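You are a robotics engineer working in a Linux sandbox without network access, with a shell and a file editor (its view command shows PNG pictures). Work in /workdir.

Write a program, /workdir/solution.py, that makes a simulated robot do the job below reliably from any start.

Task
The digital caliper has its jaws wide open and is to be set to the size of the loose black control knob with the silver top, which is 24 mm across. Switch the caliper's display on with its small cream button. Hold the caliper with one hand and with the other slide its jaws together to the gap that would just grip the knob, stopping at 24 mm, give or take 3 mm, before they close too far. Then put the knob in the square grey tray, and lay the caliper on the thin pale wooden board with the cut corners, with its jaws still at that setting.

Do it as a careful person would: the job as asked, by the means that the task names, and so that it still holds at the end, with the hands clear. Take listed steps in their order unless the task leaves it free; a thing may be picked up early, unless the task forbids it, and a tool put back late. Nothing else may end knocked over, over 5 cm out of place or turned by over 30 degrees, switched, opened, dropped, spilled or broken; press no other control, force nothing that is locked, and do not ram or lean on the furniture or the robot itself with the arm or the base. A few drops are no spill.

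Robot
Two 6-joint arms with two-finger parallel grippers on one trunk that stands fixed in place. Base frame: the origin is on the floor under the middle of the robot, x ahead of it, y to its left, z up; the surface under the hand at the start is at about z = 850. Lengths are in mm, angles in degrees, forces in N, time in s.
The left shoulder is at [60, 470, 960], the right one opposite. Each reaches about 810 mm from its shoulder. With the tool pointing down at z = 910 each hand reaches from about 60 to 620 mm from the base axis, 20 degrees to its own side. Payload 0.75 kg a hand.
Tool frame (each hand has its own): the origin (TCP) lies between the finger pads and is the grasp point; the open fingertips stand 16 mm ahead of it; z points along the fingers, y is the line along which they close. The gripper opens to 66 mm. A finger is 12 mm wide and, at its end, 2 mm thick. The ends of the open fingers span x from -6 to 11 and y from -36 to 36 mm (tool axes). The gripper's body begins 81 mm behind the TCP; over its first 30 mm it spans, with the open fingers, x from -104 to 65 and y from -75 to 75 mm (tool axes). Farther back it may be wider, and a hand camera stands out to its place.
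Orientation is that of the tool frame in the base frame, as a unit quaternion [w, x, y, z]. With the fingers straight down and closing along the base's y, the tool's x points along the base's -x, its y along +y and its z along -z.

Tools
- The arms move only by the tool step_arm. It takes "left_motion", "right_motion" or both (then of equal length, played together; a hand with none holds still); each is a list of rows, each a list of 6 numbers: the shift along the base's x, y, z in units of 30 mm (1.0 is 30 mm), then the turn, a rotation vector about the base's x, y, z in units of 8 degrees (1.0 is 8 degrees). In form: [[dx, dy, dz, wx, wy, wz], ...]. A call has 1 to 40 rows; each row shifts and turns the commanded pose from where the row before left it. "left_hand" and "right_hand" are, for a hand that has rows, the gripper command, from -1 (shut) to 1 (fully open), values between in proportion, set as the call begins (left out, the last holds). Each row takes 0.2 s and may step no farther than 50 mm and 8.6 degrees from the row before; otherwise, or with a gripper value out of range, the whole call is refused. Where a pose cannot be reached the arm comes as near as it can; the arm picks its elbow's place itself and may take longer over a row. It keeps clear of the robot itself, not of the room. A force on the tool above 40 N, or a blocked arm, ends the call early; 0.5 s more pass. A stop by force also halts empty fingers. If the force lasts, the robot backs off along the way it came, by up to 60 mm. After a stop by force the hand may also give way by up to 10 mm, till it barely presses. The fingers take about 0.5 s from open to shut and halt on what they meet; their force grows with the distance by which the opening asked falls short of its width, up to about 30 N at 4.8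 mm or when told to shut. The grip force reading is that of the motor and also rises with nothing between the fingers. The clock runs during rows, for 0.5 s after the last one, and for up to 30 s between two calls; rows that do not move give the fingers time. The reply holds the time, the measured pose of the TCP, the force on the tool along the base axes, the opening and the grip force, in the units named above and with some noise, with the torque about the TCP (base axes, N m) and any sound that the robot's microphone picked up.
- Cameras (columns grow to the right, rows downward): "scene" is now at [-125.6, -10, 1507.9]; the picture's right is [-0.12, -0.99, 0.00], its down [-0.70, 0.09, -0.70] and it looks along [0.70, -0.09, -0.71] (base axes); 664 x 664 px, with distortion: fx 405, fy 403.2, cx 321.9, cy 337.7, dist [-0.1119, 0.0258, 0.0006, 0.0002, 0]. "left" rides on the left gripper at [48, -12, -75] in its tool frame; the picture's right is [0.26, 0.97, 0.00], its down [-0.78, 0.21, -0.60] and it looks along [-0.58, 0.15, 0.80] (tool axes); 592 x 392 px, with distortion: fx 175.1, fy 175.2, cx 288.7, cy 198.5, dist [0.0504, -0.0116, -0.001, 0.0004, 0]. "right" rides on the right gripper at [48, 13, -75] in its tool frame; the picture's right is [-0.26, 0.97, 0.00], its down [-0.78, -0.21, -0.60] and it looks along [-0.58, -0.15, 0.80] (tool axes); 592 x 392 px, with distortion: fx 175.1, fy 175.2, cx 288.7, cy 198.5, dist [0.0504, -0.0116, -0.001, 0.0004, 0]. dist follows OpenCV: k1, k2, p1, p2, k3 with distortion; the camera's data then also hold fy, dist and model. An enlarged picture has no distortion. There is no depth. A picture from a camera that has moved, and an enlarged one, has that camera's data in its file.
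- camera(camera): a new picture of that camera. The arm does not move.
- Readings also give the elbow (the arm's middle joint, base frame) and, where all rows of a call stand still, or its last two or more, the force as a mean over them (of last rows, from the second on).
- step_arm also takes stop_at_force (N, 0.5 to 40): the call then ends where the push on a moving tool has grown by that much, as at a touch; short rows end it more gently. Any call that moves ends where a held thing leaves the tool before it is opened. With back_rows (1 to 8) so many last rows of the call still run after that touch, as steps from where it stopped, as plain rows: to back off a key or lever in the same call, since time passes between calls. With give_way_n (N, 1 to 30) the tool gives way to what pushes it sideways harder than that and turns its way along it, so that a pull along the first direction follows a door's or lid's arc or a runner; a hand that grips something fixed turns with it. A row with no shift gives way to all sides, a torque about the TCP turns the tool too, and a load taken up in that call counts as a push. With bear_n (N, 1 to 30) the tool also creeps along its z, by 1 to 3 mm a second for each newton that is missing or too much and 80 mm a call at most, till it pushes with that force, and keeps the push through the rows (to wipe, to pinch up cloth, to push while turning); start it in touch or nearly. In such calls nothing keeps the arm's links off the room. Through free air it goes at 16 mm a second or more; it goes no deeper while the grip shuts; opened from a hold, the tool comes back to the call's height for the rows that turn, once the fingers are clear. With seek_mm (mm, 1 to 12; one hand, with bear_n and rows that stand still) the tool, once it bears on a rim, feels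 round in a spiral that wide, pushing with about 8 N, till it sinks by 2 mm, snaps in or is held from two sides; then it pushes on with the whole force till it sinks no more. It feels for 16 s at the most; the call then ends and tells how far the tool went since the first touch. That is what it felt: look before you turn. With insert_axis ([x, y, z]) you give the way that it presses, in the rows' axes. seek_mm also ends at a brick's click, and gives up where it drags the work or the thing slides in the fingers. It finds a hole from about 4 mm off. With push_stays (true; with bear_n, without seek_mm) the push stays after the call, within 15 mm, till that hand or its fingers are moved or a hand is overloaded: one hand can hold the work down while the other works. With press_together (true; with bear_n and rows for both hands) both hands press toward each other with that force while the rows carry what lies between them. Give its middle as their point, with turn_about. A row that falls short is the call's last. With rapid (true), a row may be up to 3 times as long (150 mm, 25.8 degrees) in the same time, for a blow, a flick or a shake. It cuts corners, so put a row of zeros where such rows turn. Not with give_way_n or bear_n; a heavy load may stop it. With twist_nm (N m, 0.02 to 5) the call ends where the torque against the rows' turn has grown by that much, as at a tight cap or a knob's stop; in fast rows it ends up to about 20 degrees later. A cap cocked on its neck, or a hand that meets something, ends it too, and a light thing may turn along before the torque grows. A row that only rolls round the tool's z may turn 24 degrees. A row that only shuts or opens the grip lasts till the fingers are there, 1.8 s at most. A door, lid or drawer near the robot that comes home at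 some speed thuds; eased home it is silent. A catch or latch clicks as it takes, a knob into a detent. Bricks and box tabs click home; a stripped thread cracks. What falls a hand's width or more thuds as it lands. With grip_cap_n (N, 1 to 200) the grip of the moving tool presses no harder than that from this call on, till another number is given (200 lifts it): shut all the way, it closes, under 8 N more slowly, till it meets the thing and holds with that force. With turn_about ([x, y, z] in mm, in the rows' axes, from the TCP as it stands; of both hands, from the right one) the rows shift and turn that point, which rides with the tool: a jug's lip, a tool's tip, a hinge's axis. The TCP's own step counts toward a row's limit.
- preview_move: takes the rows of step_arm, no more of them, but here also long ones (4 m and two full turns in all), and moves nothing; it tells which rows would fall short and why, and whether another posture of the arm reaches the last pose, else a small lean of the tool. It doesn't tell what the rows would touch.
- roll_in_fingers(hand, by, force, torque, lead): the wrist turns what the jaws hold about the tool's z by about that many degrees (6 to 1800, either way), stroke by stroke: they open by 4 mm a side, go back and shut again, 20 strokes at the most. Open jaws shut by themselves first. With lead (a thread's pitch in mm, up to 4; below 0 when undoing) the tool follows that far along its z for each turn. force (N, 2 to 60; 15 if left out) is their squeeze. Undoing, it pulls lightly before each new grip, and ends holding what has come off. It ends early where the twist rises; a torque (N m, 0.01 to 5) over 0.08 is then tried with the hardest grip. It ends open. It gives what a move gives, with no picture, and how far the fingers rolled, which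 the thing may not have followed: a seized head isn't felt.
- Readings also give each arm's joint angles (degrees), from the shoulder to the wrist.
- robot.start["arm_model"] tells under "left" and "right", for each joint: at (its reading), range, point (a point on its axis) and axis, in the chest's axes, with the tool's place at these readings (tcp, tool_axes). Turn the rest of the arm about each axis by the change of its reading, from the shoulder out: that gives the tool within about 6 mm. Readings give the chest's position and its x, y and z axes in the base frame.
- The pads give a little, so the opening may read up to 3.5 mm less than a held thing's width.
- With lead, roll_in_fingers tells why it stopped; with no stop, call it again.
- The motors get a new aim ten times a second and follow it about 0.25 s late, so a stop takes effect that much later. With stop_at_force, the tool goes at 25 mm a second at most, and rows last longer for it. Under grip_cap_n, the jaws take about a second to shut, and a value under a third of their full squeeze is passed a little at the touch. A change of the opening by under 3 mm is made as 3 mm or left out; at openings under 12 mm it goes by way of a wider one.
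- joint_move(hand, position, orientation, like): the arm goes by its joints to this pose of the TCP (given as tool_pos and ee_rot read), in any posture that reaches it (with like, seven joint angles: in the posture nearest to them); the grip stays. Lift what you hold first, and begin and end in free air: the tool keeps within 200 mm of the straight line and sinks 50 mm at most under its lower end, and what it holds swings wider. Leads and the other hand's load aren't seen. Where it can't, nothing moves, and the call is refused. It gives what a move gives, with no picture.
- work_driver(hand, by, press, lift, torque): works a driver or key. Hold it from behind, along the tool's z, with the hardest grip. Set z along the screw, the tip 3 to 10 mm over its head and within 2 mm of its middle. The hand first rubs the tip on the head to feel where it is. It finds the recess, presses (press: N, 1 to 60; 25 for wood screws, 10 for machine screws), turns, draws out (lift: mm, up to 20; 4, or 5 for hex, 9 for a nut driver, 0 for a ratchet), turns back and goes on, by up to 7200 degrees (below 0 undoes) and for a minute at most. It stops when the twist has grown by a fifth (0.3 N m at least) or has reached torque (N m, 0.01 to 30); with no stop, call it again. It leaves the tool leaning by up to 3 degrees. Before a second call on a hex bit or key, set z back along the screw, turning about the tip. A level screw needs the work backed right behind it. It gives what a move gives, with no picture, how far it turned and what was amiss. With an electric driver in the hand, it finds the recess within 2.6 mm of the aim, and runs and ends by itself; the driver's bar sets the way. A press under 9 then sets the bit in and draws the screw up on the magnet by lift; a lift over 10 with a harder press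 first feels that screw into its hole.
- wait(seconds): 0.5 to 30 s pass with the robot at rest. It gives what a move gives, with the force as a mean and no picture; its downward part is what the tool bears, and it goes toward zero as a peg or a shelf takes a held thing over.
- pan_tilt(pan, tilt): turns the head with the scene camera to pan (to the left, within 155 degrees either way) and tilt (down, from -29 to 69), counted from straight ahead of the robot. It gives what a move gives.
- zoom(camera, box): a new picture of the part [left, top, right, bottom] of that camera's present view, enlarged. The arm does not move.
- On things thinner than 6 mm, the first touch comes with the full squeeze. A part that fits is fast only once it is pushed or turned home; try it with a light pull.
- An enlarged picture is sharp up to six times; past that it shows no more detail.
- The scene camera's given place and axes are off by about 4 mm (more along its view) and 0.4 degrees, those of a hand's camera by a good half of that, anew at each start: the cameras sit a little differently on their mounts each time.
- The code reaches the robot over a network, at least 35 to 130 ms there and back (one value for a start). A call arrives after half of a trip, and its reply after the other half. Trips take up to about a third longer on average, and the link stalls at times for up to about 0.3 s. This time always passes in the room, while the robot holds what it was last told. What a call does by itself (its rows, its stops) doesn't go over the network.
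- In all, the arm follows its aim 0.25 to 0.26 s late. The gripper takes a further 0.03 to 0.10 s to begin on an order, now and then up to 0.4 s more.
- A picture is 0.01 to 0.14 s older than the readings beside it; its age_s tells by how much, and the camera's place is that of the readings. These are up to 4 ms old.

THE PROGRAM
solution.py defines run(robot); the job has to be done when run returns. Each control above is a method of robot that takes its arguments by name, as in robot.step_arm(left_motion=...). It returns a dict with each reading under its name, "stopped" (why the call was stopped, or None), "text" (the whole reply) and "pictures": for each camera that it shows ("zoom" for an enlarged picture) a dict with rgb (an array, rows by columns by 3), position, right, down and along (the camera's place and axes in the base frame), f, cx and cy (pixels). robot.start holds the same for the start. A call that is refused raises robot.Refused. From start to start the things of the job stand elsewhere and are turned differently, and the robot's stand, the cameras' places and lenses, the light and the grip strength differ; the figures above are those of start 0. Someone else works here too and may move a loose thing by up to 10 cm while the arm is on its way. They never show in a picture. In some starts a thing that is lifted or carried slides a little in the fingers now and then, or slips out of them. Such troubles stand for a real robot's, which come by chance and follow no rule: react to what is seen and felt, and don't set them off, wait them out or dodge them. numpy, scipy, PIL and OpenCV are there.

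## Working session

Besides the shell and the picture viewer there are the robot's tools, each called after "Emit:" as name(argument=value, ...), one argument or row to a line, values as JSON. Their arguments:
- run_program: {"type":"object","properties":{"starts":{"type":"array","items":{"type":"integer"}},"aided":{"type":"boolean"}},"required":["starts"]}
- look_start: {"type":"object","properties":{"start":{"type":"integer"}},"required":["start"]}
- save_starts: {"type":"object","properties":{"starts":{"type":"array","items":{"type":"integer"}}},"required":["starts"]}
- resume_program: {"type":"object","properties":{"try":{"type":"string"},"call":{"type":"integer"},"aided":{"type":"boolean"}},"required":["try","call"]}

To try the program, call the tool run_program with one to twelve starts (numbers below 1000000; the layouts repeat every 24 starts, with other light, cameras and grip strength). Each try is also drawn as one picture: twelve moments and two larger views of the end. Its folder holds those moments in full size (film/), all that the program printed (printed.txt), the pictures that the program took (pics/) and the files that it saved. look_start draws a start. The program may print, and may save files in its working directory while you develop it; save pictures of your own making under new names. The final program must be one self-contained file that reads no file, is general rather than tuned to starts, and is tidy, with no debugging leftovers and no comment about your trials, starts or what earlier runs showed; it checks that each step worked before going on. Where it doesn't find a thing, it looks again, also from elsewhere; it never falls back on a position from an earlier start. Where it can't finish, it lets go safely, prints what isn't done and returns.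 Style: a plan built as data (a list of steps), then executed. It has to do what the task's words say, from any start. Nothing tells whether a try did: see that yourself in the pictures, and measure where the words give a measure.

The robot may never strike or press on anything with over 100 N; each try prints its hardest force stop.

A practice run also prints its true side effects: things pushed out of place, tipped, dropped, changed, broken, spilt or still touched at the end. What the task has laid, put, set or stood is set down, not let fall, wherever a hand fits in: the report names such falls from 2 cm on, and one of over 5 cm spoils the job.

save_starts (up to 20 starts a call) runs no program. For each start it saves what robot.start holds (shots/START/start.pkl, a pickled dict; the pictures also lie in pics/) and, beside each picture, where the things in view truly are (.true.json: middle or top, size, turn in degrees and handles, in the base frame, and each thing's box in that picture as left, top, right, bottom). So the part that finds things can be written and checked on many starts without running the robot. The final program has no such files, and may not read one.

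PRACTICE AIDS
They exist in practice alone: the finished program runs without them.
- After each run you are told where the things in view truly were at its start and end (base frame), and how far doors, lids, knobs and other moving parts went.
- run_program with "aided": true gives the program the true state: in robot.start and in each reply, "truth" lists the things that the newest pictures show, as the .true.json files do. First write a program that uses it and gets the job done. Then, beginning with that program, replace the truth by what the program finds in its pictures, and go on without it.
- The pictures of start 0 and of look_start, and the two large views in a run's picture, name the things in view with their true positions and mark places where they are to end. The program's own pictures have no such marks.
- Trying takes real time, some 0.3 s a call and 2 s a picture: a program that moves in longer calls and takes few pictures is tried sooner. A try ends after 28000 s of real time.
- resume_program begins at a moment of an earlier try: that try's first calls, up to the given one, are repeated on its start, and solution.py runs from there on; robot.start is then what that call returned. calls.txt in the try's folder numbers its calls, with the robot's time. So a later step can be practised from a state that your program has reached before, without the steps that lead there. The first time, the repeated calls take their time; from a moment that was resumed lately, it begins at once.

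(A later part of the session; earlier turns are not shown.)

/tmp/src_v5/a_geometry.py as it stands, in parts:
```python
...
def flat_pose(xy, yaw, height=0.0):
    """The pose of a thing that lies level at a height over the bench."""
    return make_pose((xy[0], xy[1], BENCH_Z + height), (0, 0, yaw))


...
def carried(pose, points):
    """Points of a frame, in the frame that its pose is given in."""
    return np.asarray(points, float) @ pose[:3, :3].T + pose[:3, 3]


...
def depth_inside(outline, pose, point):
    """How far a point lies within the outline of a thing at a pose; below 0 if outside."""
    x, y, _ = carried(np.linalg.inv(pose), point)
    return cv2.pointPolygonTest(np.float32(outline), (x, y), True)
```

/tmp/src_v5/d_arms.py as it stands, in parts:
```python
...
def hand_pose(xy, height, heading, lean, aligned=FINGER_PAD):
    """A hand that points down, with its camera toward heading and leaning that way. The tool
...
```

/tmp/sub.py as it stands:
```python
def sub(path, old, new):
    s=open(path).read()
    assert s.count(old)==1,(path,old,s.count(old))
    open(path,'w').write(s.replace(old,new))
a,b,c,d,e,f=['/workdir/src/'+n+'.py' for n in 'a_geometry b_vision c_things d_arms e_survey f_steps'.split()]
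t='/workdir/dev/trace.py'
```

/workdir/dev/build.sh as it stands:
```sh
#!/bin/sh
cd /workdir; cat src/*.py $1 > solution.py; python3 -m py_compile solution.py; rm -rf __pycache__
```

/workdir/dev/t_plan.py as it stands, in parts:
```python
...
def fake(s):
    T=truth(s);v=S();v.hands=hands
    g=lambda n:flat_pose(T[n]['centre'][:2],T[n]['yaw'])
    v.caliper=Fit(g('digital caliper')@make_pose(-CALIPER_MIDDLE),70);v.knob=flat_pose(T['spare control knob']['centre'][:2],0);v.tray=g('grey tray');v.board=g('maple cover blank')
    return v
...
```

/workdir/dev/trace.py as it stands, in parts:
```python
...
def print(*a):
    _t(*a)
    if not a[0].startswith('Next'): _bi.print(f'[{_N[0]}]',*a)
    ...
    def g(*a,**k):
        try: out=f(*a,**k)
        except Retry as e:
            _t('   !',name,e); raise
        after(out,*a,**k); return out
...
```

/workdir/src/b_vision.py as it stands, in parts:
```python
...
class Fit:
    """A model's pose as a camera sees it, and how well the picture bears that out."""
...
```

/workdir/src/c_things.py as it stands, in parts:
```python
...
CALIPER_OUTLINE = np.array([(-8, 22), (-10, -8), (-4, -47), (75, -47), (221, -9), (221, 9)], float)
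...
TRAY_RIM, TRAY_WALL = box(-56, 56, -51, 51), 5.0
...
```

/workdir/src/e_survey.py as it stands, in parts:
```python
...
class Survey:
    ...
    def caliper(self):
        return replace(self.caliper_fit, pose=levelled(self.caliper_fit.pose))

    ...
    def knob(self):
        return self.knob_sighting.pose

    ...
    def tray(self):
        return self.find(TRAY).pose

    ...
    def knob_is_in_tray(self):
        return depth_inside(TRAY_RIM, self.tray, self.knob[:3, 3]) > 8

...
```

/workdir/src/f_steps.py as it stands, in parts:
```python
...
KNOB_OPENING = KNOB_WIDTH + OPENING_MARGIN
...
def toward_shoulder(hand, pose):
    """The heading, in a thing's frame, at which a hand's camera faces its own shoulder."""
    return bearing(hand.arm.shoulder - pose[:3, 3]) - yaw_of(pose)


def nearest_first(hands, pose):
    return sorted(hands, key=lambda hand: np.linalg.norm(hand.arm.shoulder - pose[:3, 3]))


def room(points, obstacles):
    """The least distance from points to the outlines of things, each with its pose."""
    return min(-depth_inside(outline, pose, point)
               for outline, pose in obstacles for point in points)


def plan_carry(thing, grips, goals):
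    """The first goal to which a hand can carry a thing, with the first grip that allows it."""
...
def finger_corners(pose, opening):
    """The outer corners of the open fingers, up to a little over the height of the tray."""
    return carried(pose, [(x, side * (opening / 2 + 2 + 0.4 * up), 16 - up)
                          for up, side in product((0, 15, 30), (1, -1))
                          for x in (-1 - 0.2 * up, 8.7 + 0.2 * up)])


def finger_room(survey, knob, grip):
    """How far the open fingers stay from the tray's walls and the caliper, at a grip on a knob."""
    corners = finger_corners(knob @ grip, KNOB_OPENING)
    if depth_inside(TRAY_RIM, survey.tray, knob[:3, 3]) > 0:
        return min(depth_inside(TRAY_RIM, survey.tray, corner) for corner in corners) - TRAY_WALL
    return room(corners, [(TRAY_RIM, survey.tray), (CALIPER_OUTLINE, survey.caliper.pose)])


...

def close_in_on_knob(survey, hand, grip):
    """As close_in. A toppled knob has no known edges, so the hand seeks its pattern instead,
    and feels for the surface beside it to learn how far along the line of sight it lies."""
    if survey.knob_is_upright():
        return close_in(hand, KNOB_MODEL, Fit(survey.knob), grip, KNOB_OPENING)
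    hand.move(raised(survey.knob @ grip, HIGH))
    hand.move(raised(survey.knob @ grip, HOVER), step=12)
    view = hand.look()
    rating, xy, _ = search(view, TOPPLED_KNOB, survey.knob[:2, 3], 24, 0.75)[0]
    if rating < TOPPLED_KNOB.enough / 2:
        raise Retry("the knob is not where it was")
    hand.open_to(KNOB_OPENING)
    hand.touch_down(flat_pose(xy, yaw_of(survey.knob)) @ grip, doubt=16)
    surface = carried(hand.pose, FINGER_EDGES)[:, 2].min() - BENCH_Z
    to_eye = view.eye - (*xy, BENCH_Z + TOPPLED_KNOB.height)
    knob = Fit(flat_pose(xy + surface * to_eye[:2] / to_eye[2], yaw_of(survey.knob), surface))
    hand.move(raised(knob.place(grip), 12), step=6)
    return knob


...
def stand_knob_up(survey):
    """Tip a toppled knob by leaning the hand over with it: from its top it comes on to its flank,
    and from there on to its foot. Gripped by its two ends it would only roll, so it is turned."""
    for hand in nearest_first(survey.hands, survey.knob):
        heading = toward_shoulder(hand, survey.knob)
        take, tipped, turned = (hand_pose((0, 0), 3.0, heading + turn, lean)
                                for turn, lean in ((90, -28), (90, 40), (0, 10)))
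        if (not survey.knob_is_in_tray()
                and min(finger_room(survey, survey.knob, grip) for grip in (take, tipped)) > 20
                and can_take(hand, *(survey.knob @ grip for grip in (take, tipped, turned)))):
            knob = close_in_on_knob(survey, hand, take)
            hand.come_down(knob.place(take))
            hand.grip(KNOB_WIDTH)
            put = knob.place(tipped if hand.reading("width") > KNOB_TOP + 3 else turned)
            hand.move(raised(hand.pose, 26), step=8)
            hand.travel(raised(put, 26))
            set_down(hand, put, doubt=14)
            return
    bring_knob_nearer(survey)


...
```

View /workdir/runs/027_start24/film.png

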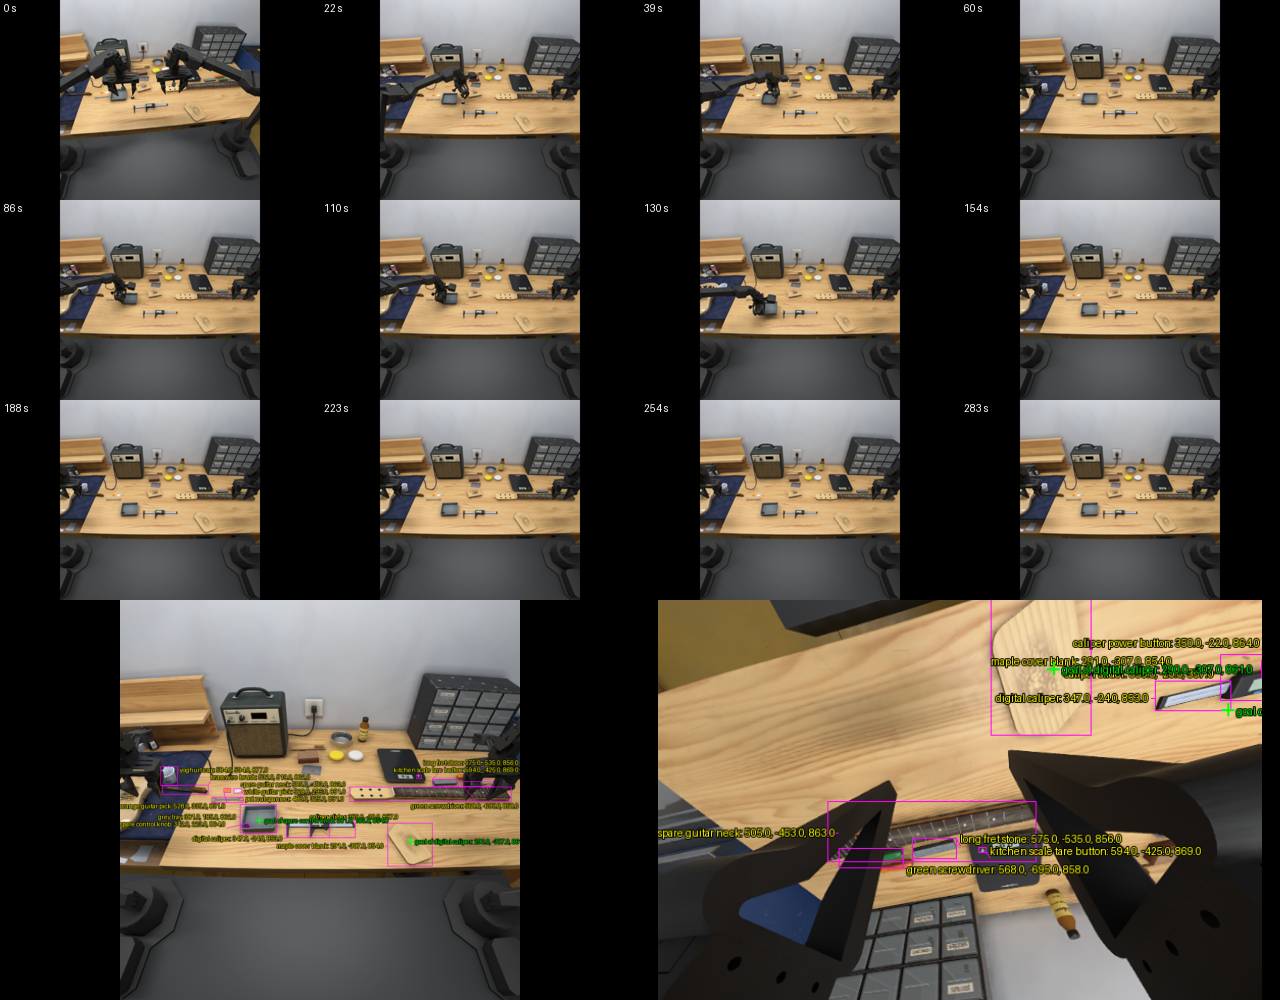

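```bash
cd /workdir; cat > /tmp/ed.py <<'EOF'
exec(open('/tmp/sub.py').read())
s=open(f).read()
i=s.index('def finger_room'); j=s.index('def close_in_on_knob')
s=s[:i]+'''def finger_room(survey, grip):
    """How far the open fingers stay from the tray's walls and from the caliper at a knob grip."""
    corners = finger_corners(survey.knob @ grip, KNOB_OPENING)
    depths = [depth_inside(TRAY_RIM, survey.tray, corner) for corner in corners]
    return (min(depths) - TRAY_WALL if survey.knob_is_in_tray() else -max(depths),
            room(corners, [(CALIPER_OUTLINE, survey.caliper.pose)]))


def knob_grips(survey):
    """Grips on the knob that cannot catch the tray, first those with room enough for the fingers."""
    rated = []
    for hand, turn, lean in product(nearest_first(survey.hands, survey.tray),
                                    sorted(range(-90, 91, 15), key=abs), (30, 20, 8)):
        grip = hand_pose((0, 0), 4.5, toward_shoulder(hand, survey.knob) + turn, lean)
        from_tray, from_caliper = finger_room(survey, grip)
        if from_tray > 0:
            rated.append((min(from_tray, from_caliper, 10), hand, grip))
    return [(hand, grip) for _, hand, grip in sorted(rated, key=lambda entry: -entry[0])]


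'''+s[j:]
open(f,'w').write(s)
sub(f,'min(finger_room(survey, survey.knob, grip) for grip in (take, tipped)) > 20','min(*finger_room(survey, take), *finger_room(survey, tipped)) > 20')
sub(f,'"""Grips on the knob that cannot catch the tray, first those with room enough for the fingers."""','"""Grips on the knob that cannot catch the tray, first those that leave the fingers room."""')
EOF
python3 /tmp/ed.py; awk 'length>100{print FILENAME": "FNR": "length}' src/*.py; cat dev/t_plan.py; python3 dev/t_plan.py > /tmp/plan_now.txt; diff /tmp/plan_before.txt /tmp/plan_now.txt; cat /tmp/plan_now.txt | cut -c1-170
```

```text
exec(open('dev/lib.py').read())
st=pickle.load(open('shots/0/start.pkl','rb'))
rd=dict(st)
hands=[Hand(None,rd,h) for h in('left','right')]
for h in hands:
    q=h.arm.route(h.angles,[h.rest],30)[-1]
    rd[h.side+'_tool_pos']=h.rest[:3,3];rd[h.side+'_ee_rot']=np.roll(Rotation.from_matrix(h.rest[:3,:3]).as_quat(),1);rd[h.side+'_joint angles']=np.insert(q,2,0)
    print(h.side,q.round(),h.can_reach(h.lookout))
class S: pass
def fake(s):
    T=truth(s);v=S();v.hands=hands
    g=lambda n:flat_pose(T[n]['centre'][:2],T[n]['yaw'])
    v.caliper=Fit(g('digital caliper')@make_pose(-CALIPER_MIDDLE),70);v.knob=flat_pose(T['spare control knob']['centre'][:2],0);v.tray=g('grey tray');v.board=g('maple cover blank')
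    return v
def lean(g): return round(np.degrees(np.arccos(-g[2,2])))
if __name__=='__main__':
  for s in range(24):
    try: v=fake(s)
    except KeyError as e: print(s,e);continue
    t=time.time()
    p=plan_sliding(hands,v.caliper)
    g=knob_grips(v)
    k=plan_carry(Fit(v.knob),g,[flat_pose(v.tray[:2,3],t_,4) for t_ in (0,30,-30,60,-60)])
    v.caliper.gap=24
    grips=[(hand, hand_pose((37, 0), 3.0, heading, l)) for l, hand, heading in product((30, 20, 10, 35), hands, (180, 0))]
    G=poses_on_board(v);c=plan_carry(v.caliper,grips,G)
    far=carried(v.board, at_height(BOARD_OUTLINE, 0))[:, 0].max()
    print(s,'slide',p and p[0].side,'| knob',k and (k[0].side,lean(k[1]),round(wrapped(yaw_of(k[1])-toward_shoulder(k[0],v.knob))),round(yaw_of(k[2])),round(room(finger_corners(v.knob@k[1],43),[(TRAY_RIM,v.tray)]))),
      '| cal',c and (c[0].side,lean(c[1]),round(yaw_of(c[1])),[i for i,x in enumerate(G) if x is c[2]],'askew',round(wrapped(2*(yaw_of(c[2])-yaw_of(v.board)))/2),'swing',round(wrapped(yaw_of(c[2])-yaw_of(v.caliper.pose))),'over',round(carried(c[2],at_height(CALIPER_OUTLINE,0))[:,0].max()-far),(carried(c[2],CALIPER_MIDDLE)-v.board[:3,3])[:2].round()),round(time.time()-t,1))
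3,26d2
< 0 slide right | knob ('left', 8, -15, 0, 13) | cal ('right', 30, 0, [0], 'askew', 45, 'swing', -26, 'over', 0, array([-8., -9.])) 0.8
< 1 slide right | knob ('left', 30, 0, 0, 13) | cal ('right', 30, 0, [0], 'askew', 45, 'swing', -36, 'over', 8, array([-17., -15.])) 0.8
< 2 slide right | knob ('left', 30, 15, 0, 15) | cal ('right', 30, 0, [0], 'askew', 0, 'swing', -31, 'over', 7, array([-9., -9.])) 1.4
< 3 slide right | knob ('left', 8, -30, 0, 12) | cal ('right', 30, 0, [0], 'askew', -30, 'swing', 44, 'over', 7, array([  4., -12.])) 1.6
< 4 slide right | knob ('left', 20, -30, 0, 12) | cal ('right', 30, 0, [0], 'askew', -30, 'swing', 27, 'over', -7, array([  3., -12.])) 1.8
< 5 slide right | knob ('left', 20, 0, 0, 11) | cal ('right', 30, 0, [0], 'askew', 45, 'swing', -35, 'over', 9, array([-9., -8.])) 1.6
< 6 slide None | knob ('left', 30, 0, 0, 28) | cal ('right', 35, 180, [2], 'askew', -15, 'swing', 63, 'over', 4, array([12., 18.])) 2.4
< 7 slide right | knob ('left', 30, 0, 0, 24) | cal ('right', 30, 0, [0], 'askew', 0, 'swing', -4, 'over', -4, array([ -6., -11.])) 1.8
< 8 slide right | knob ('left', 30, 0, 0, 20) | cal ('right', 30, 0, [1], 'askew', -60, 'swing', 20, 'over', 4, array([  3., -12.])) 1.5
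< 9 slide right | knob ('left', 30, 0, 0, 33) | cal ('right', 30, 0, [0], 'askew', 0, 'swing', -21, 'over', 1, array([ -7., -10.])) 1.3
< 10 slide right | knob ('left', 8, -30, 0, 10) | cal ('right', 20, 0, [0], 'askew', 45, 'swing', -37, 'over', 5, array([-16., -16.])) 1.1
< 11 slide right | knob ('left', 30, 60, 0, 15) | cal ('right', 30, 0, [0], 'askew', -15, 'swing', 31, 'over', -20, array([ -0., -12.])) 0.9
< 12 slide right | knob ('left', 30, 0, 0, 27) | cal ('right', 30, 0, [0], 'askew', 45, 'swing', -44, 'over', 10, array([-17., -14.])) 1.0
< 13 slide right | knob ('left', 8, -15, 0, 13) | cal ('right', 30, 0, [0], 'askew', -30, 'swing', 34, 'over', 5, array([  4., -12.])) 1.1
< 14 slide None | knob ('left', 30, 0, 0, 12) | cal ('right', 20, 0, [0], 'askew', 15, 'swing', -16, 'over', 4, array([-17., -14.])) 0.9
< 15 slide right | knob ('left', 30, 0, 0, 33) | cal ('right', 30, 0, [0], 'askew', -30, 'swing', 12, 'over', -5, array([  1., -12.])) 0.9
< 16 slide right | knob ('left', 8, -30, 0, 14) | cal ('right', 30, 0, [0], 'askew', 15, 'swing', -50, 'over', 5, array([-14., -17.])) 1.1
< 17 slide right | knob ('left', 30, -45, 0, 12) | cal ('right', 30, 0, [0], 'askew', -45, 'swing', 38, 'over', 11, array([-2., -2.])) 0.8
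< 18 slide right | knob ('left', 30, 0, 0, 44) | cal ('right', 30, 0, [0], 'askew', 0, 'swing', -17, 'over', -2, array([ -6., -11.])) 0.8
< 19 slide right | knob ('left', 20, 0, 0, 11) | cal ('right', 30, 0, [0], 'askew', 30, 'swing', -23, 'over', 0, array([ -7., -10.])) 1.0
< 20 slide right | knob ('left', 20, -15, 0, 11) | cal ('right', 30, 0, [0], 'askew', -45, 'swing', 41, 'over', 5, array([-2., -2.])) 1.0
< 21 slide right | knob ('left', 30, 0, 0, 41) | cal ('right', 30, 0, [0], 'askew', 0, 'swing', -11, 'over', -7, array([ -5., -11.])) 0.8
< 22 slide right | knob ('left', 20, 0, 0, 28) | cal ('right', 20, 0, [0], 'askew', 30, 'swing', -39, 'over', 8, array([-15., -16.])) 1.1
< 23 slide right | knob ('left', 8, -30, 0, 12) | cal ('right', 30, 0, [0], 'askew', 15, 'swing', -43, 'over', 3, array([-17., -14.])) 1.8
left [  7. -21. 112.   0.  90.   7.] True
right [  7. -21. 112.   0.  90.   7.] TrueTraceback (most recent call last):
  File "/workdir/dev/t_plan.py", line 22, in <module>
    g=knob_grips(v)
  File "/workdir/src/f_steps.py", line 221, in knob_grips
    from_tray, from_caliper = finger_room(survey, grip)
                              ~~~~~~~~~~~^^^^^^^^^^^^^^
  File "/workdir/src/f_steps.py", line 211, in finger_room
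    return (min(depths) - TRAY_WALL if survey.knob_is_in_tray() else -max(depths),
                                       ^^^^^^^^^^^^^^^^^^^^^^
AttributeError: 'S' object has no attribute 'knob_is_in_tray'
```

```bash
cd /workdir; sed -i 's/^class S: pass/class S: knob_is_in_tray=Survey.knob_is_in_tray/' dev/t_plan.py; python3 dev/t_plan.py > /tmp/plan_now.txt; diff <(sed 's/ [0-9.]*$//' /tmp/plan_before.txt) <(sed 's/ [0-9.]*$//' /tmp/plan_now.txt) && echo same
cat > /tmp/t7.py <<'EOF'
__name__='x'
exec(open('/workdir/dev/t_plan.py').read())
for s in (0,3,9,13):
    v=fake(s); out=[]
    for p in [(0,-65),(0,65),(70,0),(-70,0),(45,-65),(-45,-65),(45,65),(-45,65),(66,61),(-66,-61)]:
        v.knob=flat_pose(carried(v.tray,(*p,0))[:2],0)
        k=plan_carry(Fit(v.knob),knob_grips(v),[flat_pose(v.tray[:2,3],t_,4) for t_ in (0,30,-30,60,-60)])
        out.append((tuple(v.knob[:2,3].round().astype(int).tolist()),k and round(finger_room(v,k[1])[0])))
    print(s,out)
EOF
python3 /tmp/t7.py
```

```text
same
left [  7. -21. 112.   0.  90.   7.] True
right [  7. -21. 112.   0.  90.   7.] True
0 [((415, 200), 5), ((545, 200), None), ((480, 130), None), ((480, 270), 6), ((415, 155), 10), ((415, 245), 10), ((545, 155), 11), ((545, 245), 10), ((541, 134), 13), ((419, 266), 16)]
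3 [((458, 76), None), ((492, 202), 7), ((543, 121), None), ((407, 157), 6), ((502, 65), 7), ((415, 88), 11), ((535, 190), 10), ((448, 213), 11), ((555, 181), 12), ((395, 97), 11)]
9 [((536, 145), 4), ((660, 185), None), ((620, 98), None), ((576, 232), 7), ((550, 102), 9), ((522, 188), 9), ((674, 142), None), ((646, 228), None), ((676, 121), None), ((520, 209), 21)]
13 [((397, 206), 7), ((525, 184), None), ((449, 126), None), ((473, 264), 7), ((389, 162), 11), ((405, 251), 11), ((517, 139), 10), ((533, 228), 9), ((510, 119), 10), ((412, 271), 12)]
```

```bash
cd /workdir; cat > /tmp/ed.py <<'EOF'
exec(open('/tmp/sub.py').read())
sub(f,'if from_tray > 0:','if from_tray > -TRAY_WALL:')
EOF
python3 /tmp/ed.py; python3 /tmp/t7.py; cat >> /tmp/t7.py <<'EOF'
v=fake(0); v.tray=flat_pose((478,199.6),90)
for xy in ((458.5,246.6),(450,231),(455,225),(460,220)):
    v.knob=flat_pose(xy,0); g=knob_grips(v); print(xy,len(g),g and finger_room(v,g[0][1]))
EOF
python3 /tmp/t7.py | tail -4
```

```text
left [  7. -21. 112.   0.  90.   7.] True
right [  7. -21. 112.   0.  90.   7.] True
0 [((415, 200), 5), ((545, 200), -1), ((480, 130), -4), ((480, 270), 6), ((415, 155), 10), ((415, 245), 10), ((545, 155), 11), ((545, 245), 10), ((541, 134), 13), ((419, 266), 16)]
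3 [((458, 76), 0), ((492, 202), 7), ((543, 121), None), ((407, 157), 6), ((502, 65), 7), ((415, 88), 11), ((535, 190), 10), ((448, 213), 11), ((555, 181), 12), ((395, 97), 11)]
9 [((536, 145), 4), ((660, 185), None), ((620, 98), None), ((576, 232), 7), ((550, 102), 9), ((522, 188), 9), ((674, 142), None), ((646, 228), -5), ((676, 121), None), ((520, 209), 21)]
13 [((397, 206), 7), ((525, 184), -4), ((449, 126), -1), ((473, 264), 7), ((389, 162), 11), ((405, 251), 11), ((517, 139), 10), ((533, 228), 9), ((510, 119), 10), ((412, 271), 12)]
(458.5, 246.6) 0 []
(450, 231) 1 (-4.802280426025391, 117.57386560053438)
(455, 225) 3 (-0.050567626953125, 115.00848922115996)
(460, 220) 19 (4.71832275390625, 113.69462668970768)
```

```bash
cd /workdir; dev/build.sh; python3 - <<'EOF'
import ast,re,collections
s=open('solution.py').read(); t=ast.parse(s)
names=collections.Counter(re.findall(r'[A-Za-z_]\w*',s))
defs=set()
for n in ast.walk(t):
    if isinstance(n,(ast.FunctionDef,ast.ClassDef)): defs.add(n.name)
    if isinstance(n,ast.Name) and isinstance(n.ctx,ast.Store): defs.add(n.id)
    if isinstance(n,ast.alias): defs.add(n.asname or n.name)
    if isinstance(n,ast.Attribute) and isinstance(n.ctx,ast.Store): defs.add(n.attr)
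print([d for d in defs if names[d]<2])
for fn in ast.walk(t):
    if isinstance(fn,ast.FunctionDef):
        loads={n.id for n in ast.walk(fn) if isinstance(n,ast.Name) and isinstance(n.ctx,ast.Load)}
        stores={n.id for n in ast.walk(fn) if isinstance(n,ast.Name) and isinstance(n.ctx,ast.Store)}|{a.arg for a in fn.args.args}
        u=stores-loads-{'_','self'}
        if u: print(fn.name,u)
print(len(s.splitlines()), max(map(len,s.splitlines())))
EOF
cp solution.py /tmp/solution_028.py; grep -n -i -E "trace|debug|start [0-9]|truth|open\(" solution.py
```

```text
['run']
1292 100
```

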